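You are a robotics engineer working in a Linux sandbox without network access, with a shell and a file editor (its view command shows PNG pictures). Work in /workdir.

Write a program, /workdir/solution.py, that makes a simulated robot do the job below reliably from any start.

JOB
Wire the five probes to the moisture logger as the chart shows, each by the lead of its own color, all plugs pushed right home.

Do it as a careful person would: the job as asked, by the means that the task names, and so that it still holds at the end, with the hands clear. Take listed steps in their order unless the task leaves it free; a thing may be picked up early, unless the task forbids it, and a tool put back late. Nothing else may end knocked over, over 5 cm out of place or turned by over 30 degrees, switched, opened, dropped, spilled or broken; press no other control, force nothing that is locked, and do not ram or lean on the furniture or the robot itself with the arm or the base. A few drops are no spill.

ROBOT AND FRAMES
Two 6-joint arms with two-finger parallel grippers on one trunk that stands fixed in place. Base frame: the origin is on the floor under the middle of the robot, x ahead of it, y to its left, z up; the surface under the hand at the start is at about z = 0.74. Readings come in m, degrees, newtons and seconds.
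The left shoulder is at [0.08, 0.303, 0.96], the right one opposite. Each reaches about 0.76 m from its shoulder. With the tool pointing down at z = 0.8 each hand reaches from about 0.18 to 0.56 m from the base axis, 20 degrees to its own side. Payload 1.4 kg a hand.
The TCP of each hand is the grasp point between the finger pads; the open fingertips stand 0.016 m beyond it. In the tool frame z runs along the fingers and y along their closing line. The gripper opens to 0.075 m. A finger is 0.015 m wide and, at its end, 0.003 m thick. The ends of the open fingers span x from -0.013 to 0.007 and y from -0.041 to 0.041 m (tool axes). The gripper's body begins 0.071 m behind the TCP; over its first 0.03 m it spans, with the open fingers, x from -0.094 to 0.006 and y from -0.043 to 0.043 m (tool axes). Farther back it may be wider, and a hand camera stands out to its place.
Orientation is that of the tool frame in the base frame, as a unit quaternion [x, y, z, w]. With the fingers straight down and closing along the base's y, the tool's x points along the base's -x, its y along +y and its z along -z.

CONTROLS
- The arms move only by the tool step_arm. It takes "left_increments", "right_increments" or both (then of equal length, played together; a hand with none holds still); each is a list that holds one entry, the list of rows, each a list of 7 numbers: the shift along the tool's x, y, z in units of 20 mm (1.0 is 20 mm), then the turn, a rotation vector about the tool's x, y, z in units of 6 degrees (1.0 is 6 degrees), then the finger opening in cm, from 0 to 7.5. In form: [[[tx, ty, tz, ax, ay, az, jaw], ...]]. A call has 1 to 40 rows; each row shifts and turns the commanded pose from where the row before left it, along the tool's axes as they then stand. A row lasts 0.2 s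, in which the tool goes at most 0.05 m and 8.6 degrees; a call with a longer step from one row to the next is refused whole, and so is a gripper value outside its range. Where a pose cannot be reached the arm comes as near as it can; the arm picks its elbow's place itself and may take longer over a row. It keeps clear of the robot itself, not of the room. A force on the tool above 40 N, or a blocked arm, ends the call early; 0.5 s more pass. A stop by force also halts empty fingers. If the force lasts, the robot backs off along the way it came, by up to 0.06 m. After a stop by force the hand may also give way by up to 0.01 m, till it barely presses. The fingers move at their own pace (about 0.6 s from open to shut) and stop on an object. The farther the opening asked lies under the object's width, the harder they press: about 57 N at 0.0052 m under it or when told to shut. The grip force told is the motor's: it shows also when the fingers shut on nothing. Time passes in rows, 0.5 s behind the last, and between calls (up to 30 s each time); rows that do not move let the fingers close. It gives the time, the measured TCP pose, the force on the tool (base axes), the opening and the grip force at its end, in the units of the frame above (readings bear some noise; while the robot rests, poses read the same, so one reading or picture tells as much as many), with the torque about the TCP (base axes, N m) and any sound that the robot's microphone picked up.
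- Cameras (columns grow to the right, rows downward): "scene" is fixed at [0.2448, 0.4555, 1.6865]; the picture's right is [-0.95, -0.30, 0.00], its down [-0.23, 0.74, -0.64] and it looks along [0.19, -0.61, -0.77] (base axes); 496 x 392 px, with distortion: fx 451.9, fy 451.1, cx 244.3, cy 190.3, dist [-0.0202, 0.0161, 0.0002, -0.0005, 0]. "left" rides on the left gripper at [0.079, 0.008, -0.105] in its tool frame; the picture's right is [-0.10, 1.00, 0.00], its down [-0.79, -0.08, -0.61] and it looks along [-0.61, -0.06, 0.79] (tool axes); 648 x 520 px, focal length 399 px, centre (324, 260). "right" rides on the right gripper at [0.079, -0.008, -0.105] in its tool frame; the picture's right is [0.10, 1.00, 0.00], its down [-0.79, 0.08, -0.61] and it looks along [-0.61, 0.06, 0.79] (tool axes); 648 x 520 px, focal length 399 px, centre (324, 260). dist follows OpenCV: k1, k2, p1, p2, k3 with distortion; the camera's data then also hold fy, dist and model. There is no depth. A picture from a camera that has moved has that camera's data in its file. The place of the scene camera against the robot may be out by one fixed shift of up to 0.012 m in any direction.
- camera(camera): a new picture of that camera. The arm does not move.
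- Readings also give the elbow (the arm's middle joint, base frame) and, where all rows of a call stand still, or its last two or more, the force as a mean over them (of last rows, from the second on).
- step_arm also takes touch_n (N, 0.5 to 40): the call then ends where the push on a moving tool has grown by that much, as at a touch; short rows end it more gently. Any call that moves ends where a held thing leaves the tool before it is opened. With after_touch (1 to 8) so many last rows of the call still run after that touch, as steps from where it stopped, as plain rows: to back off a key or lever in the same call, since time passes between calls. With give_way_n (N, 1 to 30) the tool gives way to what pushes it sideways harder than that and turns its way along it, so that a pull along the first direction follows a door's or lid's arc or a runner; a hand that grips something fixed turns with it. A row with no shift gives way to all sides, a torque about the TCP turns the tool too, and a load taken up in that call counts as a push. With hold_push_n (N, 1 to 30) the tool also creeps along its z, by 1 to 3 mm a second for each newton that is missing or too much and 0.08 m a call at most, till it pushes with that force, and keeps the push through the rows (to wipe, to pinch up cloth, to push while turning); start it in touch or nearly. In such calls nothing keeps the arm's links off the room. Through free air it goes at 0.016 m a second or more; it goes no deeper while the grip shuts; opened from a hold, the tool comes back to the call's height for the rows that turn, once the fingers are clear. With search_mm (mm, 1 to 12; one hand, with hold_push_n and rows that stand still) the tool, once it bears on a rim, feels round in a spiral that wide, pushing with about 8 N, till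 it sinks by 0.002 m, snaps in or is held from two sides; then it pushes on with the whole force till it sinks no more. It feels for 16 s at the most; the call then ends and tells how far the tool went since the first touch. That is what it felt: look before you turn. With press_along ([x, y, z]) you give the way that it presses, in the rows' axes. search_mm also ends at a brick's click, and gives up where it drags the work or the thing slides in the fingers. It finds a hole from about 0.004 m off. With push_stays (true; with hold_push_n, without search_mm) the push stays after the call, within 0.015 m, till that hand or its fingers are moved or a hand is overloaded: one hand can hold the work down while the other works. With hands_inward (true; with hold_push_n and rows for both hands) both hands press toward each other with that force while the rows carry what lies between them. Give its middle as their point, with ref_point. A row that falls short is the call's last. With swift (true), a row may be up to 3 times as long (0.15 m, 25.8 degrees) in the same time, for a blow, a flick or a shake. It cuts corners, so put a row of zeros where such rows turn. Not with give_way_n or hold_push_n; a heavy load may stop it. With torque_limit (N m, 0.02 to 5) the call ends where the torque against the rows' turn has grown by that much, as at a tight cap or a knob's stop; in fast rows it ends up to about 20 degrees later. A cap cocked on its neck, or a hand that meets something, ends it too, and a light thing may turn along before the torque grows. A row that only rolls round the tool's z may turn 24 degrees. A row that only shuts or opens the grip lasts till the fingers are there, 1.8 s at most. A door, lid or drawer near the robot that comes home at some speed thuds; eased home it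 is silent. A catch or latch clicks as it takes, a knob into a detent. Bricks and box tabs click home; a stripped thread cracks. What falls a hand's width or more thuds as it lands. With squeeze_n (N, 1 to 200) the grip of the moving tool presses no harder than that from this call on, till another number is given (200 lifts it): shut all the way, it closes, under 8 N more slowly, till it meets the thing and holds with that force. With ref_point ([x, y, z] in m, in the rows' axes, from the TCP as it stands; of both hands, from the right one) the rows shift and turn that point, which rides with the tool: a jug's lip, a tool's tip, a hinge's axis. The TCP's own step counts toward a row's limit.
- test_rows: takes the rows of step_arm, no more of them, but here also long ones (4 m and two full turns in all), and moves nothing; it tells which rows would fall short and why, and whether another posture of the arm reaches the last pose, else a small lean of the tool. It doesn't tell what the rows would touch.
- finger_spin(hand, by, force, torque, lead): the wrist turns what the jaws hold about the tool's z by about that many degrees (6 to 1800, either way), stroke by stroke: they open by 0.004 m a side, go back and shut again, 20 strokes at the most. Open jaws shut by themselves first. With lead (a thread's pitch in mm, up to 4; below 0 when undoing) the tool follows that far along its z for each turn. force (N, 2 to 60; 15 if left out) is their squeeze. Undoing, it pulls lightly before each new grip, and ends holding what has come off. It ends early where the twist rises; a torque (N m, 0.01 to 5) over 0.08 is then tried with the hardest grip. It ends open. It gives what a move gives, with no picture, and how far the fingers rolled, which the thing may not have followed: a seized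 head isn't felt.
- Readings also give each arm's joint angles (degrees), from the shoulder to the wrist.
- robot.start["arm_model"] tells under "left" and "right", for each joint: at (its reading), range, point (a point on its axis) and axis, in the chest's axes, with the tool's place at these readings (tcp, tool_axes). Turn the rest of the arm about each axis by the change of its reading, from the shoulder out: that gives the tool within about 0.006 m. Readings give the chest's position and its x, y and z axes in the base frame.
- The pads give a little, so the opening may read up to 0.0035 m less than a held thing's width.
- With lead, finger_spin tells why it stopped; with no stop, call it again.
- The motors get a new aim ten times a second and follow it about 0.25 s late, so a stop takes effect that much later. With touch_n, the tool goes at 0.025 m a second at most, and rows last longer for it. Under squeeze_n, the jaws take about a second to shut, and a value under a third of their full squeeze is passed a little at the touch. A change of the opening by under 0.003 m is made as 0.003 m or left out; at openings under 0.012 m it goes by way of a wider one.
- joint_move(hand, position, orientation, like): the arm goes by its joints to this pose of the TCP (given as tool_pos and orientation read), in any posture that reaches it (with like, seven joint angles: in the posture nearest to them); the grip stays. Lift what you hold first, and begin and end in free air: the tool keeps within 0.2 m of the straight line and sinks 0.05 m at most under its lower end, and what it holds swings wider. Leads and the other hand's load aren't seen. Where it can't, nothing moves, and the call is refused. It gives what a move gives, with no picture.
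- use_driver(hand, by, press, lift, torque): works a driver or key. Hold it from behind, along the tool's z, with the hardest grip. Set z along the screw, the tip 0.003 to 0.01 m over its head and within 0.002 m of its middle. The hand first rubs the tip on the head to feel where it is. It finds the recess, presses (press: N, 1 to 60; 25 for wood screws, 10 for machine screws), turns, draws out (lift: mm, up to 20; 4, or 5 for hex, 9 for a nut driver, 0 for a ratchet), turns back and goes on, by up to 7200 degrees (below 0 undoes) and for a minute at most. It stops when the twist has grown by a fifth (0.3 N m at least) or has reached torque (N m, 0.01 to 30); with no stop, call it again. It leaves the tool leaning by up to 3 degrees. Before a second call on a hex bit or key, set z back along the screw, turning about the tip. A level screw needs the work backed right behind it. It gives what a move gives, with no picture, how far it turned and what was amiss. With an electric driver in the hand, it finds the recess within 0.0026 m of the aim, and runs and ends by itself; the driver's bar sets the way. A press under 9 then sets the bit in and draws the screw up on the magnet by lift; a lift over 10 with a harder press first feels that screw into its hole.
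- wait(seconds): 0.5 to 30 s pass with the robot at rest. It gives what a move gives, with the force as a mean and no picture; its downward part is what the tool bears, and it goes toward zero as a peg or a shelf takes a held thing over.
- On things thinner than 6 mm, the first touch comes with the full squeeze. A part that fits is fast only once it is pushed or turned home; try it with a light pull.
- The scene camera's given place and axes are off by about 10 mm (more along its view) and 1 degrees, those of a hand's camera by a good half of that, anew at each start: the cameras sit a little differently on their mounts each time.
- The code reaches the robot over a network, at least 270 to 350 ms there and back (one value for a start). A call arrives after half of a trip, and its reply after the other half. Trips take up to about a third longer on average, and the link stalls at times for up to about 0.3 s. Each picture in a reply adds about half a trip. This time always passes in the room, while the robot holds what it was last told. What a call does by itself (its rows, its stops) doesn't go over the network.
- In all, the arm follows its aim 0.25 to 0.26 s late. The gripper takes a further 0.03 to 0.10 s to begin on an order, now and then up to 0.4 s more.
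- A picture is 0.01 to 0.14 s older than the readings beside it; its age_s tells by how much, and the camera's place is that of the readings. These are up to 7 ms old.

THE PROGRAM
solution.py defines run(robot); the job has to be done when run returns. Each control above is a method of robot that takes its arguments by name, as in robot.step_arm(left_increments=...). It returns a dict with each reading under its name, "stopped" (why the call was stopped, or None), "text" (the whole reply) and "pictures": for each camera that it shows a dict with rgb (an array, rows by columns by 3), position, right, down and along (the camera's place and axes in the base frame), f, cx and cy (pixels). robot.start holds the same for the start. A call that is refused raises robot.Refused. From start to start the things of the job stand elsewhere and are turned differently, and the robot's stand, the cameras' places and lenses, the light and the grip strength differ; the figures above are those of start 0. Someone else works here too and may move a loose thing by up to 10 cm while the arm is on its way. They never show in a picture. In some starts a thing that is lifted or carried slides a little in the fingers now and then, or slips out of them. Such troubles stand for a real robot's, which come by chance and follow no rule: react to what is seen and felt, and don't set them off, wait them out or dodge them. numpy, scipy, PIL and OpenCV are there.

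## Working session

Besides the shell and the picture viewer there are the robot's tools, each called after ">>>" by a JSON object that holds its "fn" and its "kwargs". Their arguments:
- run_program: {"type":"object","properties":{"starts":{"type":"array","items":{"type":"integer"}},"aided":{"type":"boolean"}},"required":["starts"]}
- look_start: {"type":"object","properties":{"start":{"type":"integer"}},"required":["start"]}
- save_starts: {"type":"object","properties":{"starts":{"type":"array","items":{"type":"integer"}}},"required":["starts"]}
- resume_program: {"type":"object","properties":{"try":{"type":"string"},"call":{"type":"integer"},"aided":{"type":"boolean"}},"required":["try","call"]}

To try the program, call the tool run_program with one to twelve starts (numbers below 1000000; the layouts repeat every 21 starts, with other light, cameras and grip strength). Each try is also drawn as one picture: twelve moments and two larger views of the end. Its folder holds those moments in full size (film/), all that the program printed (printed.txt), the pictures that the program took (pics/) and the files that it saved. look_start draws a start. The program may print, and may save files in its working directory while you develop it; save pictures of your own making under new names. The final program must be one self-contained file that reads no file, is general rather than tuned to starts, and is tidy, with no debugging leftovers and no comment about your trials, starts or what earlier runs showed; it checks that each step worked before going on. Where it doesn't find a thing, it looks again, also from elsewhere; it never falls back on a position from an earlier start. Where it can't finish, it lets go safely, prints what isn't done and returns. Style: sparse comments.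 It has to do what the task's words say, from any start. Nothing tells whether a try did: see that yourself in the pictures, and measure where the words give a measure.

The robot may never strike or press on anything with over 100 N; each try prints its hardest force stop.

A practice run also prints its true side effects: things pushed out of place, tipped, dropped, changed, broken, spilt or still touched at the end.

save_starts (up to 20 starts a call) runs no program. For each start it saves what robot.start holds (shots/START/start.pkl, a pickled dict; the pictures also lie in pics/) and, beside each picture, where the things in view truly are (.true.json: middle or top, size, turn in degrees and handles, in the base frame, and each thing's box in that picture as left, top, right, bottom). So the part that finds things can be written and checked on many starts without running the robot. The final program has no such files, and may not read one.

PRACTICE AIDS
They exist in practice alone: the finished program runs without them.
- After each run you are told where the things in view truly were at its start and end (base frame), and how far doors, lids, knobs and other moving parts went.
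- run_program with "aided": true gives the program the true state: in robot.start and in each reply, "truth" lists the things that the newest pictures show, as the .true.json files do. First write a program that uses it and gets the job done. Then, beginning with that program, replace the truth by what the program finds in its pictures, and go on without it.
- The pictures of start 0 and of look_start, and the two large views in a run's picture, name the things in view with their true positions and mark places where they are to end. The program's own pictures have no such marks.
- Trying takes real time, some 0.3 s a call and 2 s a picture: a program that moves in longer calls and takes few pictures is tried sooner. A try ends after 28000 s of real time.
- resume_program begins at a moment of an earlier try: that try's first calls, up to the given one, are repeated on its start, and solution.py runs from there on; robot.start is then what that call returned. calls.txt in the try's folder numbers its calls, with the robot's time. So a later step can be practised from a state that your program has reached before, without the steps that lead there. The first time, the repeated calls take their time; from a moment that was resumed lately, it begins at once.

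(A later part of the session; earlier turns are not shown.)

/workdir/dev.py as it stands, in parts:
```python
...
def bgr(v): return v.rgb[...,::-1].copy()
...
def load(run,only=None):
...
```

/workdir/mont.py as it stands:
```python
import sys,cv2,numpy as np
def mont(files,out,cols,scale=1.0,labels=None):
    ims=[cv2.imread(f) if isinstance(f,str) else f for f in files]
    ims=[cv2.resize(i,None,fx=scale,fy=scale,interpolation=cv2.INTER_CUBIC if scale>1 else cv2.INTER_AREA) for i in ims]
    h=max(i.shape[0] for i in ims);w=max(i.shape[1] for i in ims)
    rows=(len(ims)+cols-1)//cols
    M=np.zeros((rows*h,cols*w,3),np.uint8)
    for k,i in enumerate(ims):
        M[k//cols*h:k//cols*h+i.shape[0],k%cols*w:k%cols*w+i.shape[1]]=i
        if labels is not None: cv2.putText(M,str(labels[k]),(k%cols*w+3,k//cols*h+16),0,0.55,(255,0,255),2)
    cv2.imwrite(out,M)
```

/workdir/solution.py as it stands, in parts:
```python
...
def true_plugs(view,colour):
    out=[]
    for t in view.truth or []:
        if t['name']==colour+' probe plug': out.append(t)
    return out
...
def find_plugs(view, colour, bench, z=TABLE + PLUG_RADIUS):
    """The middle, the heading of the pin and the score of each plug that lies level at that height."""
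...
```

```bash
cd /workdir; cat src/bench.py src/plan.py dev.py
```

```text
def outside(a, b):
    return np.hypot(np.maximum(a, 0), np.maximum(b, 0)) + np.minimum(np.maximum(a, b), 0)


class Bench:
    """Where the logger and the probes stand, and which plugs are in."""

    def __init__(self):
        self.logger = None
        self.sockets = {}
        self.block_yaw = 0.0
        self.wiring = {}
        self.seated = set()
        self.plugs, self.cords = {}, {}
        self.ground = self.chart = self.lid_pattern = None

    def ports(self, logger=None):
        x, y, yaw = self.logger if logger is None else logger
        return np.array([x, y, PORT_Z]) + np.outer(np.arange(-2, 3) * PORT_PITCH, [np.cos(yaw), np.sin(yaw), 0])

    def set_ports(self, points):
        along = points[-1] - points[0]
        self.logger = np.r_[points.mean(axis=0)[:2], np.arctan2(along[1], along[0])]

    def boxes(self):
        """The logger and the wood block: middle, long axis, half length, half width, top."""
        along = heading(np.degrees(self.logger[2]))
        boxes = [(flat(self.logger) - PORT_SETBACK * np.cross(UP, along), along, 0.12, 0.0425, PORT_Z)]
        if "green" in self.sockets:
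            boxes.append((flat(self.sockets["green"]), heading(self.block_yaw), 0.07, 0.0475, PROBE_TOP))
        return boxes

    def lid(self, skew=0, half=(0.126, 0.048)):
        return level_grid(at_height(self.logger, PORT_Z), np.degrees(self.logger[2]) + skew, half, 0.001)

    def posts(self):
        """All that is round: middle, radius, top."""
        posts = [(hole, 0.008, hole[2] + 0.042) for hole in (self.hole(*key) for key in self.seated)]
        for colour, socket in self.sockets.items():
            posts.append((socket, SOCKET_RADIUS, SOCKET_Z))
            if colour == "white":
                posts += [(socket, 0.029, PROBE_TOP), (socket, 0.052, TABLE + 0.008)]
            elif colour != "green":
                posts.append((socket, 0.05, PROBE_TOP))
        return posts

    def hole(self, colour, end):
        return self.sockets[colour] if end == "probe" else self.ports()[self.wiring[colour]]

    def clearance(self, points, chart=True):
        """The distance of points from the nearest thing on the table."""
        sides = [(lengths((points - middle)[..., :2]) - radius, top) for middle, radius, top in self.posts()]
        for middle, along, long, wide, top in self.boxes():
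            a, b = abs((points - middle) @ along) - long, abs((points - middle) @ np.cross(UP, along)) - wide
            sides.append((outside(a, b), top))
        room = np.min([outside(side, points[..., 2] - top) for side, top in sides], axis=0)
        if chart and self.chart is not None:
            room = np.minimum(room, self.mapped(self.chart, points) + 0.3 * (points[..., 2] - TABLE))
        return room

    def litter_room(self, points, but):
        """The distance of each set of points from the loose plugs, leaving out the plug at the given place."""
        room = np.ones(len(points))
        for centre, axis in itertools.chain(*self.plugs.values()):
            spine = centre + np.outer([-0.011, -0.004, 0.004, 0.011], axis)
            gap = lengths(points[:, :, None] - spine).min(axis=(1, 2)) - PLUG_RADIUS
            room = np.where(lengths(but - centre) > 0.006, np.minimum(room, gap), room)
        return room

    def walls(self):
        """Places on upright faces to lever a pin against, the way into the face, and how little they are liked."""
        for k, (middle, along, long, wide, top) in enumerate(self.boxes()):
            across = np.cross(UP, along)
            for normal, depth, side, half in ((along, long, across, wide), (across, wide, along, 0.05)):
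                for sign, shift in itertools.product((-1, 1), np.linspace(0.0125 - half, half - 0.0125, 7)):
                    point = middle + sign * depth * normal + shift * side + (top - 0.017) * UP
                    yield point, -sign * normal, 4 * k + 20 * abs(shift)
        for colour, socket in self.sockets.items():
            for angle in range(0, 360, 15) if colour not in ("green", "white") else ():
                yield at_height(socket, PROBE_TOP - 0.017) + 0.05 * heading(angle), -heading(angle), 3

    def in_sight(self, view, points):
        """Whether nothing stands between the camera and points on the table."""
        rise = (view.origin - points) / (view.origin[2] - points[..., 2:])
        seen = np.min([self.clearance(points + rise * h, False) for h in (0.004, 0.02, 0.035, 0.045, 0.06)], axis=0) > 0
        if self.chart is not None:
            seen &= (self.mapped(self.chart, points) > 0) & (self.mapped(self.ground, points) > -0.03)
        return seen

    @staticmethod
    def mapped(grid, points):
        return sample(grid, (points[..., 1::-1] - MAP_CORNER[::-1]) / MAP_CELL)

    def map_table(self, views):
        """Distances to the table's rim and to the foot of the chart, and how the wood block is turned."""
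        points = np.dstack(np.meshgrid(*(np.arange(n) * MAP_CELL + c for n, c in zip(MAP_SIZE, MAP_CORNER)),
                                       [TABLE], indexing="ij"))
        bare = np.any([view.shows(points) & (sample(view.table, view.project(points)) > 0.5) for view in views], axis=0)
        disc = cv2.getStructuringElement(cv2.MORPH_ELLIPSE, (9, 9))
        room = self.clearance(points, False)
        top = cv2.morphologyEx(np.uint8(bare | (room < 0.015)), cv2.MORPH_OPEN, np.ones((3, 3)))
        top = cv2.morphologyEx(top, cv2.MORPH_CLOSE, disc)
        behind = points[..., 0] > self.logger[0] + 0.12
        top[behind & (room < 0.06)] = 1
        labels = cv2.connectedComponents(top)[1]
        top = labels == np.median(labels[room < 0])

        def distance(mask):
            inner, outer = (cv2.distanceTransform(np.uint8(m), cv2.DIST_L2, 5) for m in (mask, ~mask))
            return (inner - outer) * MAP_CELL

        self.ground = distance(top)
        self.chart = distance(top | (points[..., 0] < self.logger[0] + 0.22) | (abs(points[..., 1] - self.logger[1]) > 0.4))
        self.turn_block(views)

    def turn_block(self, views):
        if "green" not in self.sockets:
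            return
        rim = np.array([(a * 0.066, b * 0.0435, 0) for a in np.linspace(-1, 1, 13) for b in np.linspace(-1, 1, 9)
                        if max(abs(a), abs(b)) == 1])
        yaws = np.arange(0, 180, 1.5)
        points = at_height(self.sockets["green"], PROBE_TOP) + rim @ turns(UP, np.radians(yaws)).transpose(0, 2, 1)
        misses = sum(np.sum(view.shows(points) & (sample(view.shade("wood"), view.project(points)) < 0), axis=1)
                     for view in views if view.shows(self.sockets["green"]))
        if np.ndim(misses):
            self.block_yaw = yaws[sum(np.roll(misses, k) * (6 - abs(k)) for k in range(-5, 6)).argmin()]

    def guess_sockets(self, sights):
        middle = self.ports()[2]
        for colour in COLOURS:
            points = np.reshape([view.on_plane(uv, SOCKET_Z) for view, _, sockets in sights
                                 for c, uv in sockets if c == colour], (-1, 3))
            points = points[(lengths(points - middle) < 0.5) & (abs(points[:, 0] - middle[0]) < 0.26)]
            if len(points):
                close = lengths(points[:, None] - points) < 0.04
                self.sockets[colour] = np.median(points[close[close.sum(axis=1).argmax()]], axis=0)

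    def calibrate(self, arms, tips, sights, loose):
        """Fit the joints' and cameras' errors together with the places of the ports and sockets."""
        colours = list(self.sockets)
        marks = []
        for view, rings, sockets in sights:
            seen = [(5 + colours.index(c), uv) for c, uv in sockets
                    if c in colours and norm(view.on_plane(uv, SOCKET_Z) - self.sockets[c]) < (0.05 if loose else 0.015)]
            points = view.on_plane(rings, PORT_Z)
            row = row_of_ports(points)
            if row is not None:
                seen += enumerate(rings[row])
            elif not loose:
                gaps = lengths(points[:, None] - self.ports())
                seen += [(gap.argmin(), uv) for gap, uv in zip(gaps, rings) if gap.min() < 0.012]
            if seen:
                marks.append((view, [k for k, _ in seen], np.array([uv for _, uv in seen])))
        errors = np.r_[np.radians([1, 1, 1, 2, 1.5, 3]), [0.01] * 3, np.radians([0.7] * 3)]
        spread = np.r_[errors, errors, 0.1, 0.1, 0.3, [0.1] * 2 * len(colours)]
        prior = np.r_[np.zeros(24), self.logger, np.ravel([self.sockets[c][:2] for c in colours])]

        def misses(x):
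            arms[0].errors, arms[1].errors, self.logger = x[:12], x[12:24], x[24:27]
            self.sockets.update({c: np.r_[xy, SOCKET_Z] for c, xy in zip(colours, x[27:].reshape(-1, 2))})
            points = np.vstack([self.ports()] + [self.sockets[c] for c in colours])
            out = [(x - prior) / spread]
            for view, which, uv in marks:
                view.origin, view.axes = view.arm.eye(*view.arm.pose(view.q))
                out.append((view.project(points[which]) - uv).ravel())
            for view, uv in tips:
                view.origin, view.axes = view.arm.eye(np.zeros(3), np.eye(3))
                out.append((view.project(FINGERTIPS) - uv).ravel())
            return np.concatenate(out)

        fit = least_squares(misses, np.r_[arms[0].errors, arms[1].errors, prior[24:]], x_scale=spread,
                            loss="soft_l1" if loose else "cauchy", f_scale=2.0, max_nfev=25)
        left = misses(fit.x)[len(prior):]
        for view, _, _ in sights:
            view.place()
        log('calibrated', len(left), np.median(abs(left)).round(2), np.mean(abs(left) > 3).round(2), self.logger * 1000, {c: s[:2] * 1000 for c, s in self.sockets.items()})
        for arm in arms: log(arm.side, np.degrees(arm.errors[:6]), arm.errors[6:9] * 1000, np.degrees(arm.errors[9:]))


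def hand_points():
    """Points on the shut fingers, the gripper's body and the camera (tool axes), and the finger each moves with."""
    z, flank, thick = np.array(FINGER[::-1]).T
    points = []
    for h in np.linspace(0.016, -0.054, 8):
        back = np.interp(h, z, flank)
        points += [(x, sign * np.interp(h, z, thick), h, sign)
                   for x in np.linspace(0.007, back, 2 - int(back / 0.02)) for sign in (-1, 1)]
    points += itertools.product(np.linspace(-0.094, 0.006, 6), np.linspace(-0.05, 0.05, 6), (-0.062, -0.1), [0])
    points += [(x, y, z, 0) for x, z in ((0.03, -0.085), (0.055, -0.088), (0.08, -0.09), (0.1, -0.1), (0.108, -0.125))
               for y in (-0.028, -0.01, 0.01, 0.028)]
    return np.array(points)[:, :3], np.outer(np.array(points)[:, 3], [0, 0.5, 0])


HAND, HAND_OPENS = hand_points()


def hand_at(p, R, opening):
    return p[..., None, :] + (HAND + np.multiply.outer(opening, HAND_OPENS)) @ np.swapaxes(R, -1, -2)


def hand_room(bench, points):
    return np.minimum(bench.clearance(points).min(axis=-1), points[..., HAND[:, 2] < -0.02, 2].min(axis=-1) - TABLE)


def grasp_pose(centre, axis, radius, tilt):
    """The pose that pinches a level rod with the fingertips down on what it lies on."""
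    R = np.stack([axis, np.cross(axis, UP), 0 * axis - UP], axis=-1) @ tilt
    corners = np.array([(x, y * (radius + 0.003), 0.016) for x in (-0.004, 0.007) for y in (-1, 1)])
    up = R[..., 2, :]
    depth = (radius + (up @ corners.T).min(axis=-1)) / up[..., 2]
    return centre - depth[..., None] * R[..., 2], R


def plan_grasp(arm, bench, rods, radius, angles):
    """The cheapest grasp of one of the rods (middles, axes, costs) at one of the angles (skew, lean, pitch, cost)."""
    centres, axes, costs = (np.repeat(part, len(angles), axis=0) for part in rods)
    tilts = np.tile(Rot.from_euler("ZXY", angles[:, :3], degrees=True).as_matrix(), (len(rods[0]), 1, 1))
    p, R = grasp_pose(centres, axes, radius, tilts)
    above = p - HOVER * R[..., 2]
    margin = np.minimum(arm.margin(p, R), arm.margin(above, R))
    costs = costs + np.tile(angles[:, 3], len(rods[0])) + 0.3 * np.maximum(10 - margin, 0)
    order = np.argsort(costs)
    order = order[margin[order] > 2]
    best = Grasp(np.inf)
    for part in np.split(order, np.arange(100, len(order), 100))[:40]:
        if not len(part) or costs[part[0]] > best.cost:
            break
        for spare, penalty in ((0.018, 0), (0.011, 2)):
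            opening = 2 * radius + spare + 0.014 * abs(tilts[part, 0, 1])
            low = hand_at(p[part], R[part], opening)
            room = np.minimum(hand_room(bench, low), hand_room(bench, hand_at(above[part], R[part], opening)))
            room = np.minimum(room, bench.litter_room(low[:, :8], centres[part]) + 0.003)
            total = np.where(room > 0.002, costs[part] + penalty + 600 * np.maximum(0.012 - room, 0), np.inf)
            if total.min() < best.cost:
                k = part[total.argmin()]
                best = Grasp(total.min(), arm, centres[k], axes[k], radius, tilts[k], opening[total.argmin()], k // len(angles))
    return best


def plan_pivot(arm, bench, held, goal, start, anchor):
    """The cheapest wall at which a plug, held at that angle to the fingers, can be levered round to the goal."""
    best = np.inf, None
    for point, inward, penalty in bench.walls():
        cost = penalty + 10 * norm(flat(point - start)) + 100 * max(norm(flat(point - anchor)) - 0.3, 0)
        if cost < best[0]:
            p, R = (np.array(part) for part in zip(*pivot_path(point, inward, held, goal, 0, 4)))
            p, R = np.vstack([p, p[:1] - 0.02 * inward, p[-1:] + 0.08 * UP]), R[[0, 1, 2, 3, 0, 3]]
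            margin = arm.margin(p, R).min()
            room = hand_room(bench, hand_at(p, R, 0.013)).min() if margin > 3 else 0
            room = min(room, bench.clearance(point - 0.035 * inward) - 0.012)
            cost += 0.3 * max(10 - margin, 0) + 400 * max(0.008 - room, 0)
            if room > 0.002 and cost < best[0]:
                best = cost, (point, inward)
    return best


def leaning(toward, lean):
    """The camera on that side, the fingers pointing down and away from it."""
    return frame(-UP * np.cos(np.radians(lean)) - toward * np.sin(np.radians(lean)), toward)


def pivot_path(point, inward, held, goal, overlap, count):
    """Poses that carry the pinch up and toward a wall, round the pin's tip, which stays at that point of it."""
    poses = []
    for u in np.linspace(0, 1, count):
        slope = np.radians(30 + 55 * u)
        R = leaning(inward, (held - 60) * (1 - u) + (goal - 10) * u)
        pinch = point + inward * (overlap * min(0.3 + 5 * u, 1) - LEVER * np.cos(slope))
        poses.append((pinch + UP * LEVER * (1.1 * np.sin(slope) - 0.05) - R @ PINCH, R))
    return poses


def plan_seat(arm, bench, hole, plug):
    """The cost and the axes of the best way to hold a plug (tip and axis in the tool's axes) upright over a hole."""
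    upright = frame(-UP, unit(arm.base - flat(hole))) @ frame(plug[1], np.array([1.0, 0, 0])).T
    rolls = np.arange(-100, 101, 10)
    R = turns(UP, np.radians(rolls)) @ upright
    p = hole - R @ plug[0]
    margin = np.minimum(arm.margin(p + 0.04 * UP, R), arm.margin(p - 0.04 * UP, R))
    room = bench.clearance(hand_at(p - PIN_LENGTH * UP, R, 0.024)[:, HAND[:, 2] < -0.02]).min(axis=-1)
    costs = abs(rolls) / 30 + 0.3 * np.maximum(15 - margin, 0) + 300 * np.maximum(0.02 - room, 0)
    costs[(margin < 2) | (room < 0.002)] = np.inf
    return costs.min(), R[costs.argmin()]


def held_at(angle):
    """The tip and the axis, in the tool's axes, of a plug that points so many degrees away from the fingers."""
    axis = turn([0, np.radians(angle), 0]) @ UP
    return PINCH + (LEVER - 0.002) * axis, axis


def grasp_angles(skews, leans, pitches, lean_scale, best_pitch=0):
    angles = np.array(list(itertools.product(skews, leans, pitches)), float)
    skew, lean, pitch = angles.T
    return np.column_stack([angles, 5 * abs(np.sin(np.radians(skew))) + (lean / lean_scale) ** 2 + abs(pitch - best_pitch) / 15])


ANY_SKEW = (0, 20, -20, 40, -40, 180, 160, -160, 140, -140)
CORD_ANGLES = grasp_angles(ANY_SKEW, (0, 8, -8, 15, -15), (0, 12, -12, 24, -24, -36, -44), 8)
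PLUG_ANGLES = grasp_angles(ANY_SKEW, (0, 8, -8, 16, -16, 24, -24, 31, -31), (0, 12, -12, 24, -24), 12)
PIN_FIRST_ANGLES = grasp_angles((0, 12, -12, 25, -25), (0, 6, -6, 12, -12), (-15, -8, 0, 8, 15, 22), 6, 12)


def hanging_pose(arm, p, toward):
    """The pose at p with the camera on that side that leans away from the base no more than it must."""
    R = np.array([arm.upright(p, toward, lean) for lean in range(0, 86, 5)])
    return p, R[np.minimum(arm.margin(p, R), 8).argmax()]


def lay_track(short):
    """The hand's way (out, aside, up) that lays a lead, held this far from a tip, with both pins pointing back."""
    long = LEAD_LENGTH - short
    if long - short < 0.12:
        return np.array([[-0.04, 0, long + 0.04], [long - 0.04, 0, 0.03], [long - 0.01, 0, 0.02]])
    bend = (long - short) / 2
    track = [[-0.04, -0.028, long + 0.04], [bend, -0.028, long - bend], [bend, 0.028, short + bend - 0.055],
             [0.05, 0.028, short]]
    return np.array(track + [[short + 0.04, 0.028, 0.02]] * int(short > 0.04))


def plan_lay(arm, bench, colour, short, by_plug):
    """The cost and the poses for laying a lead out beside the logger, where its plugs are easy to get at."""
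    middle, along = bench.boxes()[0][:2]
    holes = flat([bench.hole(colour, end) for end in ENDS])
    others = np.reshape([p for c, points in bench.cords.items() if c != colour for p in points], (-1, 3))
    track = lay_track(short)
    track = np.vstack([np.linspace(a, b, int(norm(b - a) / 0.025) + 2)[1:] for a, b in zip(track, track[1:])])
    choices = []
    for sign, gap, shift, skew in itertools.product((-1, 1), (0.08, 0.11), np.linspace(-0.06, 0.06, 7), (-20, -10, 0, 10, 20)):
        out = turn(UP * np.radians(skew)) @ along * sign
        first = middle + sign * (0.12 + gap) * along + shift * np.cross(UP, along) + TABLE * UP
        aside = np.cross(UP, out) * np.sign(np.cross(UP, out)[0])
        places = first + track @ np.array([out, aside, UP])
        floor = at_height(places, TABLE)
        room = np.minimum(bench.clearance(floor), bench.mapped(bench.ground, floor) - 0.04)
        room = np.minimum(room, lengths(floor[:, None] - others).min(axis=1, initial=1) + 0.02)
        near = track[:, 0] < 0.12
        cost = 300 * max(0.07 - room[near].min(), 0) + 100 * max(0.03 - room.min(), 0) + abs(skew) / 20
        choices.append((cost + 10 * lengths(holes - flat(first)).sum(), places, -out if by_plug else unit(out - aside)))
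    for cost, places, toward in sorted(choices, key=lambda choice: choice[0])[::3]:
        for sign in (1, -1) if by_plug else (1,):
            poses = [hanging_pose(arm, p, sign * toward) for p in (places[0], places[-1] + 0.01 * UP)]
            if min(arm.margin(*pose) for pose in poses) > 3 and hand_room(bench, hand_at(*poses[1], 0.02)) > 0.003:
                return cost, places, sign * toward
    return np.inf, None, None
import pickle,glob,time,sys,json,os
from mont import mont
OFFLINE=True
for _f in ('core','dbg','view','arm','see','bench','plan','job'): exec(compile(open(f'/workdir/src/{_f}.py').read(),f'/workdir/src/{_f}.py','exec'))
def bgr(v): return v.rgb[...,::-1].copy()
def dots(im,uv,c=(0,255,255),r=1):
    for p in np.reshape(uv,(-1,2)):
        if np.all(np.abs(p)<3000): cv2.circle(im,(int(round(p[0]*8)),int(round(p[1]*8))),int(r*8),c,-1,cv2.LINE_AA,3)
class Fake:
    Refused=Exception
def load(run,only=None):
    run=run if run.startswith('runs') else 'runs/'+run
    S=pickle.load(open(run+'/state.pkl','rb')); r=Fake(); r.start=S['start']; job=Job(r)
    for a in job.arms: a.errors=S['errors'][a.side]
    job.bench.__dict__.update(S['bench']); views=[]
    files=sorted(glob.glob(run+'/pics/*.png'),key=lambda f:int(os.path.basename(f).split('_')[0])); files=[f for f in files if '/000_' not in f and 'scene' not in f]
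    files=files[-len(S['views']):]
    for d,f in zip(S['views'],files):
        if only is not None and d['n'] not in only: continue
        a=job.arms[d['side']=='right']; a.opening=d['opening']; a.q=d['q']; a.held=d.get('held')
        v=View(dict(d['picture'],rgb=cv2.imread(f)[...,::-1]),a); v.n=d['n']; v.truth=d['truth']; v.file=f; views.append(v)
    return job,views
def load_rec(s):
    f=f'v/rec{s}.pkl'
    r=Fake(); r.start=pickle.load(open(f'shots/{s}/start.pkl','rb')); job=Job(r); views=[]
    for k,e in enumerate(pickle.load(open(f'runs/012_start{s}/rec.pkl','rb'))):
        a=job.arms[e['side']=='right']; a.opening=e['opening']; v=View(e['pic'],a); v.n=k; v.truth=e['truth']; views.append(v)
    b=job.bench
    if not os.path.exists(f):
        sights=[(v,find_rings(v),find_sockets(v)) for v in views]
        for v,rings,_ in sights:
            P=v.on_plane(rings,PORT_Z); row=row_of_ports(P)
            if row is not None: b.set_ports(P[row])
        tips=[]
        for a in job.arms:
            own=[v for v in views[:12] if v.arm is a]; tips.append((own[0],find_fingertips(own)))
        b.guess_sockets(sights)
        for l in(True,False): b.calibrate(job.arms,tips,sights,l)
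        pickle.dump((b.logger,b.sockets,[a.errors for a in job.arms]),open(f,'wb'))
    b.logger,b.sockets,E=pickle.load(open(f,'rb'))
    for a,e in zip(job.arms,E): a.errors=e
    for v in views: v.place()
    return job,views
def mosaic(job,V,z=0.743,cell=0.0015):
    y0=job.bench.logger[1]
    xs=np.arange(0.85,0.22,-cell); ys=np.arange(y0+0.62,y0-0.55,-cell)
    P=np.dstack(np.meshgrid(xs,ys,[z],indexing='ij')); best=np.zeros(P.shape[:2]); im=np.zeros(P.shape,np.uint8)
    for v in V:
        d=v.origin-P; w=d[...,2]/lengths(d)*v.shows(P); m=w>best; best[m]=w[m]; im[m]=sample(bgr(v),v.project(P))[m]
    return im,lambda p:np.stack([(ys[0]-p[...,1])/cell,(xs[0]-p[...,0])/cell],-1)
BGR=dict(blue=(255,120,0),green=(0,255,0),yellow=(0,255,255),white=(255,255,255),red=(0,0,255))
def draw_bench(job,im,px):
    b=job.bench
    xs=np.arange(0.22,0.85,0.002); ys=np.arange(-1,1,0.002); P=np.dstack(np.meshgrid(xs,ys,[TABLE+0.02],indexing='ij'))
    dots(im,px(P[abs(b.clearance(P))<0.0008]),(255,0,255),0.5); dots(im,px(P[abs(b.mapped(b.ground,P))<0.0015]),(255,255,0),0.5)
def truth_job(s):
    r=Fake(); r.start=pickle.load(open(f'shots/{s}/start.pkl','rb')); job=Job(r); b=job.bench
    T={}
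    for c in ('left','right','scene'):
        for t in json.load(open(f'shots/{s}/pics/000_{c}.true.json'))['things']: T[(t['name'],tuple(t['centre']))]=t
    T=list(T.values()); return job,T
```

```bash
cd /workdir; for s in 0 20 3; do echo "=== $s"; grep -v '^#' runs/015_start$s/log.txt | cut -c1-170 | head -60; done
```

```text
=== 0
calibrated 92 0.39 0.01 [  374.9  -269.6 -1562.2] {'blue': array([ 501.3, -158.5]), 'green': array([502.3,  11.2]), 'yellow': array([ 487.1, -426.6]), 'white': array([ 47
left [ 1.3 -0.1  0.5 -0.8 -0.1 -1.7] [  4.   -0.6 -11.8] [-0.3 -0.5 -0.3]
right [ 0.2  0.8 -0.2  2.2  1.1 -5.3] [ 2.8  2.4 -9.6] [-0.7 -0.  -0.3]
calibrated 140 0.56 0.01 [  374.3  -268.4 -1559.4] {'blue': array([ 500.6, -157.4]), 'green': array([501.3,  11.8]), 'yellow': array([ 486.9, -425.7]), 'white': array([ 4
left [ 1.2  0.   0.3 -0.6 -0.2 -1.9] [  3.9  -0.4 -12.1] [-0.2 -0.4 -0.4]
right [ 0.2  0.7 -0.3  2.5  0.6 -5.6] [ 2.6  4.4 -9. ] [-0.1 -0.1 -0. ]
CHECKPOINT 48
located blue [(array([ 340.4, -446.8,  746.5]), array([-17. ,  98.5,   0. ])), (array([ 383.9, -440.9,  746.5]), array([-16.2,  98.7,   0. ]))] 116 [[0.35, -0.442, 0.746]
  option right [ 340.4 -446.8  746.5] seat 0.0 22 grasp 0.2 75 total 0.9
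  option right [ 383.9 -440.9  746.5] seat 0.0 22 grasp 0.3 82 total 0.8
grasp right [ 383.9 -440.9  746.5] cost 0.3 [-0.  0.  8.] 0.031
  seen [(array([ 386.5, -438.3,  746.5]), array([-14.3,  99. ,   0. ]))]
  seen [(array([ 386.1, -438.2,  746.5]), array([-17.3,  98.5,   0. ]))]
  off [-1.4 -0.7  1.4]
held blue alpha 82.8 [ 1.1  0.2 -0. ] 0.4 score 2.0 17 true [0.399, -0.439, 0.804] tilt 90 yaw 12.0
wall [ 371.7 -388.5  768.3] [ -1.1 100.   -0. ] 0.6
  logger 0.18 [-1.8  4.2] 0 share 0.06
held blue alpha 106.3 [-3.   0.1  0.4] 3.7 score 1.86 19 true [0.384, -0.432, 0.859] tilt 7 yaw -80.0
held blue alpha 10.9 [ 2.8 -2.9  0.1] 2.1 score 2.0 17 true [0.384, -0.432, 0.859] tilt 7 yaw -80.0
seat 0.0 [ 373.3 -177.6  785.3]
TRUEAXIS 83 blue [7.9 0.1] resid [ 0.2  0.1  0.2  0.3 -0.1  0. ] est [10.9  2.1]
  hole [-0.3  1.   0. ]
  hole None
  offset [-0.1  1.3] score 0.81 shift [-0.1 -1.7] tip [ 1.1  0.2 -2.9] true [0.383, -0.174, 0.811] tilt 1 yaw 30.0
  offset [-0.2  1.3] score 0.8 shift [ 0.3 -2.5] tip [ 1.6 -0.6 -3.1] true [0.383, -0.174, 0.811] tilt 1 yaw 30.0
   drag 0.9
  offset [-0.1  1.3] score 0.79 shift [ 0.4 -2.9] tip [ 1.8 -0.9 -3.2] true [0.383, -0.174, 0.811] tilt 1 yaw 30.0
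   drag 1.3
  offset [-0.2  1.3] score 0.81 shift [ 0.5 -3. ] tip [ 1.9 -1.  -3.2] true [0.383, -0.174, 0.811] tilt 1 yaw 30.0
   drag 1.7
  offset [-2.  -0.6] score 0.81 shift [ 0.9 -3. ] tip [ 1.7 -3.4 -3.7] true [0.383, -0.176, 0.81] tilt 1 yaw 31.0
   drag 1.7
  offset [-2.1 -0.4] score 0.8 shift [0.2 0.4] tip [ 0.9  0.2 -3.8] true [0.383, -0.176, 0.81] tilt 1 yaw 31.0
   drag 2.1
  offset [-2.1 -0.4] score 0.79 shift [0.1 1.1] tip [ 0.7  0.9 -3.8] true [0.383, -0.176, 0.81] tilt 1 yaw 31.0
   drag 2.5
  push 7
  offset [-5.5  0.4] score 0.77 shift [-0.7 -1. ] tip [-1.1 -0.9 -7.7] true [0.382, -0.175, 0.806] tilt 0 yaw 31.0
  push 10
  offset [-7.9  0.4] score 0.7 shift [-1.3 -1.3] tip [ -1.4  -1.1 -11.6] true [0.382, -0.175, 0.803] tilt 0 yaw 31.0
  push 13
  offset [-8.6  0.4] score 0.69 shift [-1.6 -2. ] tip [ -1.4  -1.6 -13.4] true [0.382, -0.175, 0.802] tilt 0 yaw 31.0
  push 16
  offset [-9.1  0.4] score 0.68 shift [-2.1 -2.4] tip [ -1.7  -1.9 -14.6] true [0.382, -0.175, 0.801] tilt 0 yaw 31.0
  push 19
  SNAP 19
  offset [-12.    0.5] score 0.24 shift [ 0.7 -0.6] tip [ -0.4  -0.6 -16.3] true [0.382, -0.175, 0.797] tilt 0 yaw 31.0
SEATED blue port
CHECKPOINT 122
located blue [] 0 [[0.439, -0.36, 0.75], [0.382, -0.175, 0.797]]
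=== 20
calibrated 110 0.44 0.01 [  390.4  -213.1 -1571.5] {'blue': array([505.5, -42.5]), 'green': array([495.3, 114.8]), 'yellow': array([ 520.5, -371.4]), 'white': array([ 476
left [-1.5  0.5  1.1  0.8 -0.8 -2.9] [ 2.  -8.7 -7.9] [ 0.3 -0.6 -0.3]
right [ 1.   0.5  0.1 -2.   1.1  4.7] [6.4 2.6 1.3] [ 0.1 -0.4  0.2]
calibrated 152 0.52 0.03 [  388.2  -211.6 -1565.8] {'blue': array([502.8, -40.9]), 'green': array([492.5, 116.4]), 'yellow': array([ 518.8, -369.6]), 'white': array([ 475
left [-1.4  0.7  0.7  1.4 -0.6 -2.6] [ 1.8 -7.7 -8.4] [ 0.6 -0.4 -0.2]
right [ 1.4  0.3  0.3 -1.8  1.3  4.9] [6.8 2.2 1.4] [-0.1 -0.6  0.1]
CHECKPOINT 45
located blue [(array([ 322.2, -420.4,  746.5]), array([10. , 99.5,  0. ])), (array([ 370.5, -424.9,  746.5]), array([  1.4, 100. ,   0. ]))] 83 [[0.319, -0.425, 0.746], [
  option right [ 322.2 -420.4  746.5] seat 0.0 22 grasp 0.2 75 total 1.3
  option right [ 370.5 -424.9  746.5] seat 0.0 22 grasp 0.2 75 total 1.1
grasp right [ 370.5 -424.9  746.5] cost 0.2 [-0.  0. 15.] 0.031
  seen [(array([ 370.8, -426.2,  746.5]), array([13.8, 99. ,  0. ]))]
  seen [(array([ 371.8, -425.1,  746.5]), array([12.3, 99.2,  0. ]))]
  off [-1.3 -3.6  2.5]
held blue alpha 81.6 [ 4.9 -0.4  0.4] -0.8 score 2.0 22 true [0.365, -0.444, 0.805] tilt 90 yaw -12.0
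wall [ 384.8 -331.7  768.3] [ -0.5 100.   -0. ] 1.2
  logger 0.12 [19.9 81. ] 3 share 0.09
held blue alpha 100.8 [1.2 0.2 0.8] -0.4 score 2.0 18 true [0.379, -0.384, 0.858] tilt 6 yaw -82.0
held blue alpha 4.0 [3.3 0.  0.8] -0.3 score 2.0 24 true [0.379, -0.384, 0.858] tilt 6 yaw -82.0
seat 0.0 [ 387.7 -120.8  785.3]
TRUEAXIS 74 blue [ 7.4 -0.3] resid [ 0.2  0.3  0.3  0.1 -0. ] est [ 4.  -0.3]
  hole [-0.2  0.7  0. ]
  hole [ 1.5  0.6 -0. ]
  offset [-3.   0.3] score 0.72 shift [-1.2 -1.5] tip [ 0.4 -0.2 -6.4] true [0.389, -0.128, 0.807] tilt 0 yaw 36.0
  offset [-3.1  0.3] score 0.73 shift [-0.9 -1.2] tip [ 0.6  0.1 -6.5] true [0.389, -0.128, 0.807] tilt 0 yaw 36.0
   drag 0.9
  offset [-3.1  0.2] score 0.72 shift [-0.9 -0.5] tip [ 0.6  0.7 -6.4] true [0.389, -0.128, 0.807] tilt 0 yaw 36.0
   drag 1.3
  offset [-3.1  0.2] score 0.72 shift [-0.7 -0.2] tip [ 0.7  1.  -6.4] true [0.389, -0.128, 0.807] tilt 0 yaw 36.0
   drag 1.7
  offset [-3.2  0.3] score 0.72 shift [-0.5 -0.1] tip [ 0.9  1.1 -6.4] true [0.389, -0.128, 0.807] tilt 0 yaw 36.0
   drag 2.1
  offset [-3.2  0.3] score 0.72 shift [-0.2 -0.6] tip [ 1.3  0.6 -6.5] true [0.389, -0.128, 0.807] tilt 0 yaw 36.0
   drag 2.5
  push 7
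  offset [-6.1  0.3] score 0.69 shift [-1.3 -1.5] tip [  0.1  -0.2 -10.3] true [0.389, -0.128, 0.803] tilt 1 yaw 36.0
  push 10
  offset [-6.8  0.3] score 0.68 shift [-1.8 -1.1] tip [ -0.2   0.3 -11.4] true [0.389, -0.128, 0.803] tilt 1 yaw 36.0
  push 13
  offset [-7.2  0.3] score 0.67 shift [-1.8 -1.8] tip [ -0.1  -0.3 -12. ] true [0.389, -0.128, 0.802] tilt 1 yaw 36.0
  push 16
  offset [-8.   0.3] score 0.65 shift [-2.3 -1.9] tip [ -0.4  -0.2 -13.3] true [0.389, -0.128, 0.801] tilt 1 yaw 36.0
  push 19
  SNAP 19
  offset [-11.2   0.3] score 0.53 shift [-0.9 -0.8] tip [  0.4   0.5 -16.3] true [0.389, -0.128, 0.797] tilt 1 yaw 36.0
SEATED blue port
CHECKPOINT 110
located blue [] 0 [[0.28, -0.196, 0.555]]
=== 3
calibrated 92 0.26 0.01 [  387.6  -217.1 -1534.8] {'blue': array([502.6, -54.3]), 'green': array([504.4, 102.8]), 'yellow': array([ 510.5, -367.3]), 'white': array([ 491.
left [-0.5  0.7 -0.1  0.7  0.8  3.4] [  2.6   3.8 -11.1] [ 0.7 -0.1  0. ]
right [ 1.5  0.5 -0.2 -1.7  1.6 -2.3] [-0.8 -3.9 -6. ] [-0.5 -0.4 -0.3]
calibrated 136 0.44 0.01 [  386.3  -217.7 -1536.2] {'blue': array([502.1, -54.2]), 'green': array([503.4, 101.8]), 'yellow': array([ 509.7, -367.9]), 'white': array([ 491
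left [-0.6  0.7 -0.1  0.6  0.6  3.1] [  2.2   3.9 -12.1] [ 0.8  0.2 -0. ]
right [ 1.6  0.4  0.1 -1.7  1.7 -2.2] [-0.6 -3.4 -6.3] [-0.4 -0.5 -0.3]
CHECKPOINT 45
located blue [(array([ 346.3, -442. ,  746.5]), array([56.1, 82.8,  0. ])), (array([ 386.1, -468.8,  746.5]), array([53.1, 84.7,  0. ]))] 48 [[0.341, -0.443, 0.746], [0.3
  option right [ 346.3 -442.   746.5] seat 0.0 22 grasp 0.2 75 total 1.3
  option right [ 386.1 -468.8  746.5] seat 0.0 22 grasp 0.2 75 total 1.5
grasp right [ 346.3 -442.   746.5] cost 0.2 [-0.  0. 15.] 0.031
  seen [(array([ 346.2, -443.6,  746.5]), array([54.1, 84.1,  0. ]))]
  seen [(array([ 346.8, -442.3,  746.5]), array([54.9, 83.6,  0. ]))]
  off [-2.4 -4.   2.1]
held blue alpha 80.0 [5.3 0.7 0.9] -1.8 score 2.0 22 true [0.333, -0.455, 0.808] tilt 90 yaw -35.0
wall [ 386.5 -337.8  768.3] [-3.5 99.9 -0. ] 1.3
  logger 0.13 [12.8 33.1] -12 share 0.06
held blue alpha 100.4 [-0.8 -0.2  0.5] -2.9 score 1.87 14 true [0.378, -0.394, 0.858] tilt 3 yaw -63.0
held blue alpha 3.4 [3.2 0.  1. ] -2.5 score 1.95 20 true [0.378, -0.394, 0.858] tilt 3 yaw -63.0
seat 0.0 [ 383.2 -126.9  785.3]
TRUEAXIS 77 blue [10.4 -0.2] resid [ 0.2  0.2  0.  -0.2  0.1 -0. ] est [ 3.4 -2.5]
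  hole [-0.1  0.2 -0. ]
  hole [ 0.2  1.1 -0. ]
  offset [6.3 0.6] score 0.85 shift [ 0.2 -2.7] tip [4.2 0.9 1.3] true [0.386, -0.127, 0.811] tilt 1 yaw 54.0
  offset [6.3 0.6] score 0.85 shift [-0.4 -3.5] tip [3.6 0.  1.3] true [0.386, -0.127, 0.811] tilt 1 yaw 54.0
   drag 0.9
  offset [6.3 0.6] score 0.85 shift [-0.9 -3.9] tip [ 3.2 -0.3  1.1] true [0.386, -0.127, 0.811] tilt 1 yaw 54.0
   drag 1.3
  offset [6.2 0.6] score 0.86 shift [-1.2 -4.8] tip [ 2.9 -1.2  1.1] true [0.386, -0.127, 0.811] tilt 1 yaw 54.0
   drag 1.7
  offset [6.2 0.6] score 0.85 shift [-1.6 -4.9] tip [ 2.5 -1.4  1.1] true [0.386, -0.127, 0.811] tilt 1 yaw 54.0
   drag 2.1
  offset [6.1 0.6] score 0.84 shift [-1.7 -5.5] tip [ 2.4 -1.9  1. ] true [0.386, -0.127, 0.811] tilt 1 yaw 54.0
   drag 2.5
  push 7
  offset [6.1 0.6] score 0.84 shift [-0.3 -3.1] tip [4.  0.6 0.7] true [0.386, -0.127, 0.811] tilt 1 yaw 54.0
  push 10
  offset [6.2 0.6] score 0.83 shift [-1.1 -2.3] tip [3.2 1.4 0.7] true [0.386, -0.127, 0.811] tilt 1 yaw 54.0
  offset [6.2 0.6] score 0.86 shift [-0.6 -1.5] tip [3.4 2.  1.2] true [0.386, -0.127, 0.811] tilt 1 yaw 54.0
  offset [6.1 0.6] score 0.85 shift [-1.  -2.7] tip [3.1 0.8 1. ] true [0.386, -0.127, 0.811] tilt 1 yaw 54.0
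   drag 0.9
  offset [6.2 0.6] score 0.85 shift [-1.4 -3. ] tip [2.6 0.5 1.2] true [0.386, -0.127, 0.811] tilt 1 yaw 54.0
   drag 1.3
  offset [6.1 0.6] score 0.84 shift [-1.6 -4.4] tip [ 2.4 -0.9  1.1] true [0.386, -0.127, 0.811] tilt 1 yaw 54.0
   drag 1.7
  offset [6.  0.6] score 0.83 shift [-1.8 -5.2] tip [ 2.2 -1.7  0.9] true [0.386, -0.127, 0.811] tilt 1 yaw 54.0
   drag 2.1
  offset [6.  0.6] score 0.84 shift [-1.8 -5.5] tip [ 2.3 -2.   0.9] true [0.386, -0.127, 0.811] tilt 1 yaw 54.0
   drag 2.5
  push 7
  offset [6.  0.6] score 0.83 shift [-0.1 -3.4] tip [4.  0.1 0.8] true [0.386, -0.127, 0.811] tilt 1 yaw 54.0
  push 10
  offset [6.  0.6] score 0.85 shift [-0.6 -3. ] tip [3.7 0.6 0.5] true [0.386, -0.127, 0.811] tilt 1 yaw 54.0
  offset [6.  0.6] score 0.85 shift [-0.4 -2.2] tip [3.6 1.2 1.1] true [0.386, -0.127, 0.811] tilt 1 yaw 54.0
  offset [6.  0.6] score 0.85 shift [-0.4 -3.6] tip [ 3.6 -0.2  1. ] true [0.386, -0.127, 0.811] tilt 1 yaw 54.0
   drag 0.9
  offset [6.  0.6] score 0.85 shift [-0.9 -4. ] tip [ 3.2 -0.6  0.9] true [0.386, -0.127, 0.811] tilt 1 yaw 54.0
   drag 1.3
  offset [5.9 0.5] score 0.85 shift [-1.2 -4.9] tip [ 2.7 -1.6  1.1] true [0.386, -0.127, 0.811] tilt 1 yaw 54.0
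   drag 1.7
```

```bash
cd /workdir; for s in 16 2 15; do echo "=== $s"; grep -v '^#' runs/015_start$s/log.txt | tail -n +8 | cut -c1-170 | head -22; done; ls runs/015_start0 runs/015_start0/film
```

```text
=== 16
located blue [(array([ 340.7, -464. ,  746.5]), array([-48.7,  87.3,   0. ])), (array([ 383.7, -442.9,  746.5]), array([-32.8,  94.5,   0. ]))] 80 [[0.357, -0.466, 0.746]
  option right [ 340.7 -464.   746.5] seat 0.0 22 grasp 1.3 98 total 2.6
  option right [ 383.7 -442.9  746.5] seat 0.0 22 grasp 1.3 98 total 2.4
grasp right [ 383.7 -442.9  746.5] cost 1.3 [-0.  0. -8.] 0.031
  seen [(array([ 384.2, -442.8,  746.5]), array([-43.8,  89.9,   0. ]))]
  seen [(array([ 384.1, -441.6,  746.5]), array([-45.3,  89.1,   0. ]))]
  off [ 0.4 -0.1  2.4]
held blue alpha 97.7 [ 2.6 -0.4 -0.3] 1.8 score 2.0 22 true [0.397, -0.44, 0.808] tilt 90 yaw 40.0
wall [ 357.6 -339.8  768.3] [ 7.9 99.7 -0. ] 1.0
  logger 0.15 [48.6  3.4] 0 share 0.07
held blue alpha 102.3 [-0.   0.1  0.2] 0.0 score 1.96 20 true [0.371, -0.39, 0.858] tilt 3 yaw -84.0
held blue alpha 3.7 [2.3 0.1 0.3] -0.7 score 2.0 20 true [0.371, -0.39, 0.858] tilt 3 yaw -84.0
seat 0.0 [ 378.3 -129.9  785.3]
TRUEAXIS 76 blue [13.2 -0.3] resid [ 0.1 -0.4 -0.2  0.3  0.2 -0. ] est [ 3.7 -0.7]
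  hole [-0.1 -1.9 -0. ]
  hole [ 1.3 -2.2  0. ]
  offset [3.4 9.1] score 0.84 shift [-2.6  1.9] tip [-4.9 11.   1. ] true [0.388, -0.125, 0.811] tilt 2 yaw 39.0
  offset [3.3 9.6] score 0.82 shift [-2.8  1.1] tip [-5.2 10.6  0.8] true [0.388, -0.124, 0.811] tilt 2 yaw 39.0
   drag 0.5
  offset [3.3 9.6] score 0.83 shift [-2.8  1. ] tip [-5.2 10.5  0.8] true [0.388, -0.124, 0.811] tilt 2 yaw 39.0
   drag 0.9
  offset [3.3 9.6] score 0.83 shift [-2.9  0.3] tip [-5.1 10.   0.5] true [0.388, -0.124, 0.811] tilt 2 yaw 39.0
=== 2
located blue [(array([ 346. , -540.8,  746.5]), array([-48.1,  87.7,   0. ])), (array([ 384.4, -514.5,  746.5]), array([-53.7,  84.4,   0. ]))] 106 [[0.362, -0.528, 0.746
  option right [ 346.  -540.8  746.5] seat 0.0 22 grasp 0.2 75 total 1.7
  option right [ 384.4 -514.5  746.5] seat 0.0 22 grasp 0.9 90 total 2.0
grasp right [ 346.  -540.8  746.5] cost 0.2 [-0.  0. 15.] 0.031
  seen []
=== 15
located blue [(array([310.6,  76.7, 746.5]), array([49.9, 86.6,  0. ])), (array([351.2,  52.4, 746.5]), array([52.1, 85.4,  0. ]))] 35 [[0.328, 0.078, 0.746], [0.369, 0.0
  option left [310.6  76.7 746.5] seat 0.0 22 grasp 0.2 75 total 1.4
  option left [351.2  52.4 746.5] seat 0.0 22 grasp 0.2 75 total 1.5
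grasp left [310.6  76.7 746.5] cost 0.2 [-0.  0. 15.] 0.031
  seen [(array([308.7,  74.9, 746.5]), array([50.3, 86.4,  0. ]))]
  seen [(array([309.3,  76.3, 746.5]), array([48.8, 87.3,  0. ]))]
  off [-1.4  0.8 -0.4]
held blue alpha 73.1 [ 5.7 -0.2  0.1] 1.4 score 2.0 19 true [0.325, 0.066, 0.801] tilt 90 yaw -31.0
wall [374.3 178.2 768.3] [-5.2 99.9 -0. ] 1.4
  logger 0.19 [ 21.1 -55.8] 0 share 0.08
held blue alpha 97.1 [-0.1  0.   0.1] -0.1 score 1.6 4 true [0.398, 0.13, 0.856] tilt 31 yaw -57.0
held blue alpha -18.8 [-7.   4.3  0.3] -1.3 score 1.82 20 true [0.398, 0.13, 0.856] tilt 31 yaw -57.0
seat 0.2 [367.3 388.9 785.3]
TRUEAXIS 75 blue [-17.5  -0.6] resid [-0.   0.2  0.2  0.  -0. ] est [-18.8  -1.3]
  hole None
runs/015_start0:
axis83.json
calls.txt
ck122.pkl
ck48.pkl
film
film.png
log.txt
pics
printed.txt
solution.py
state.pkl

runs/015_start0/film:
00_0s.png
01_21s.png
02_45s.png
03_68s.png
04_91s.png
05_114s.png
06_141s.png
07_167s.png
08_201s.png
09_237s.png
10_278s.png
11_319s.png
```

View /workdir/start0/pics/000_scene.png

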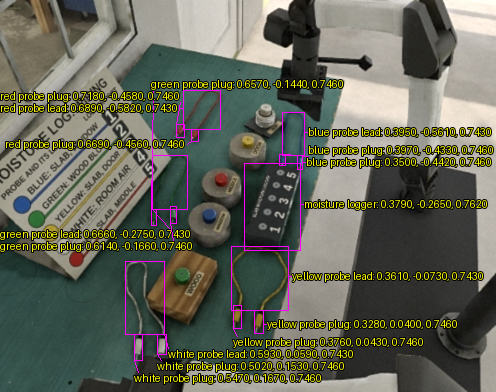

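```bash
cd /workdir; grep -l search_mm runs/*/solution.py | head; cat > t11.py <<'E'
from dev import *
job,V=load('015_start2'); v=V[-1]
print([(t['name'],t['centre']) for t in v.truth if 'blue' in t['name'] or 'logger' in t['name']]); print(find_plugs(v,'blue',job.bench))
for u in V[:-1]:
    print(u.n,[t['centre'] for t in true_plugs(u,'blue')],end=' ')
cv2.imwrite('v/a.png',bgr(v))
E
python t11.py; sed -n '/TRUEAXIS/,$p' runs/015_start16/log.txt | cut -c1-150 | head -24; cat mont.py
```

```text
runs/009_start4/solution.py
[('blue probe lead', [0.455, -0.617, 0.743]), ('blue probe plug', [0.362, -0.528, 0.746]), ('blue probe plug', [0.402, -0.5, 0.746])]
[(array([ 0.4, -0.5,  0.7]), array([-0.5,  0.8,  0. ]), np.float64(2.5), np.float64(0.53125))]
3 [[0.362, -0.528, 0.746], [0.402, -0.5, 0.746]] 5 [[0.362, -0.528, 0.746], [0.402, -0.5, 0.746]] 7 [[0.362, -0.528, 0.746], [0.402, -0.5, 0.746]] 9 [[0.362, -0.528, 0.746], [0.402, -0.5, 0.746]] 11 [[0.362, -0.528, 0.746], [0.402, -0.5, 0.746]] 13 [[0.362, -0.528, 0.746], [0.402, -0.5, 0.746]] 16 [[0.362, -0.528, 0.746], [0.402, -0.5, 0.746]] 18 [[0.362, -0.528, 0.746], [0.402, -0.5, 0.746]] 20 [[0.362, -0.528, 0.746], [0.402, -0.5, 0.746]] 22 [[0.362, -0.528, 0.746], [0.402, -0.5, 0.746]] 24 [[0.362, -0.528, 0.746], [0.402, -0.5, 0.746]] 26 [[0.362, -0.528, 0.746], [0.402, -0.5, 0.746]] 28 [[0.362, -0.528, 0.746], [0.402, -0.5, 0.746]] 31 [[0.362, -0.528, 0.746], [0.402, -0.5, 0.746]] 33 [[0.362, -0.528, 0.746], [0.402, -0.5, 0.746]] 35 [[0.362, -0.528, 0.746], [0.402, -0.5, 0.746]] 38 [[0.362, -0.528, 0.746], [0.402, -0.5, 0.746]] 40 [[0.362, -0.528, 0.746], [0.402, -0.5, 0.746]] 42 [[0.362, -0.528, 0.746], [0.402, -0.5, 0.746]] 44 [[0.362, -0.528, 0.746], [0.402, -0.5, 0.746]] 46 [[0.362, -0.528, 0.746], [0.402, -0.5, 0.746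]] 48 [[0.362, -0.528, 0.746], [0.402, -0.5, 0.746]] 50 [[0.362, -0.528, 0.746], [0.402, -0.5, 0.746]] 52 [[0.362, -0.528, 0.746], [0.402, -0.5, 0.746]] 54 [[0.362, -0.528, 0.746], [0.402, -0.5, 0.746]] TRUEAXIS 76 blue [13.2 -0.3] resid [ 0.1 -0.4 -0.2  0.3  0.2 -0. ] est [ 3.7 -0.7]
#77 right t 192.6 p [ 370.7 -132.   849.5] lag [-0.6 -2.6 -8.9] F [-0.5 -0.1  2.8] open 11.8 58.6 
#78 pic right p [ 368.  -127.3  850.1]
  hole [-0.1 -1.9 -0. ]
#79 right t 194.8 p [ 366.5 -123.2  834.1] lag [  7.7 -15.8  -9.1] F [-2.5  2.8  2.7] open 11.8 59.2 
#80 right t 196.1 p [ 373.6 -129.9  832.7] lag [  9.2 -19.8  -7.7] F [-2.8  4.   2.7] open 11.8 59.1 
#81 right t 197.4 p [ 375.8 -132.7  833.5] lag [ 12.6 -18.7   4.1] F [2.  6.  0.2] open 11.8 59.5 
#82 pic right p [ 375.7 -133.   833.8]
  hole [ 1.3 -2.2  0. ]
#83 right t 199.2 p [ 368.9 -122.6  830.9] lag [  4.9 -15.3 -10.1] F [-1.9  3.3  3.3] open 11.8 59.0 
#84 right t 200.4 p [ 372.9 -129.9  829.7] lag [  9.1 -21.1  -8.9] F [-1.8  3.6  3. ] open 11.8 58.8 
#85 right t 201.6 p [ 379.  -140.2  829. ] lag [ 15.6 -12.1  -1.6] F [-7.6  0.6  0.5] open 11.8 59.4 
#86 pic right p [ 379.1 -140.7  829.3]
#87 right t 203.5 p [ 372.6 -129.5  825.5] lag [ -1.   -4.8 -10.9] F [-0.8  1.4  3.5] open 11.8 59.0 
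#88 right t 204.8 p [ 371.4 -128.1  825.1] lag [-15.4 -10.1 -16.7] F [-2.2 -0.4  5.6] open 11.8 59.1 
#89 pic right p [ 370.7 -127.3  825.6]
  offset [3.4 9.1] score 0.84 shift [-2.6  1.9] tip [-4.9 11.   1. ] true [0.388, -0.125, 0.811] tilt 2 yaw 39.0
#90 right t 206.6 p [ 371.1 -128.3  824.9] lag [-15.3 -17.1 -17. ] F [-1.1  1.1  6.1] open 11.8 58.7 
#91 pic right p [ 370.4 -127.6  825.5]
  offset [3.3 9.6] score 0.82 shift [-2.8  1.1] tip [-5.2 10.6  0.8] true [0.388, -0.124, 0.811] tilt 2 yaw 39.0
   drag 0.5
#92 right t 208.5 p [ 371.1 -128.4  824.9] lag [-15.3 -17.3 -17.1] F [-0.4  2.5  6.4] open 11.8 59.3 
#93 pic right p [ 370.5 -127.7  825.5]
  offset [3.3 9.6] score 0.83 shift [-2.8  1. ] tip [-5.2 10.5  0.8] true [0.388, -0.124, 0.811] tilt 2 yaw 39.0
import sys,cv2,numpy as np
def mont(files,out,cols,scale=1.0,labels=None):
    ims=[cv2.imread(f) if isinstance(f,str) else f for f in files]
    ims=[cv2.resize(i,None,fx=scale,fy=scale,interpolation=cv2.INTER_CUBIC if scale>1 else cv2.INTER_AREA) for i in ims]
    h=max(i.shape[0] for i in ims);w=max(i.shape[1] for i in ims)
    rows=(len(ims)+cols-1)//cols
    M=np.zeros((rows*h,cols*w,3),np.uint8)
    for k,i in enumerate(ims):
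        M[k//cols*h:k//cols*h+i.shape[0],k%cols*w:k%cols*w+i.shape[1]]=i
        if labels is not None: cv2.putText(M,str(labels[k]),(k%cols*w+3,k//cols*h+16),0,0.55,(255,0,255),2)
    cv2.imwrite(out,M)
```

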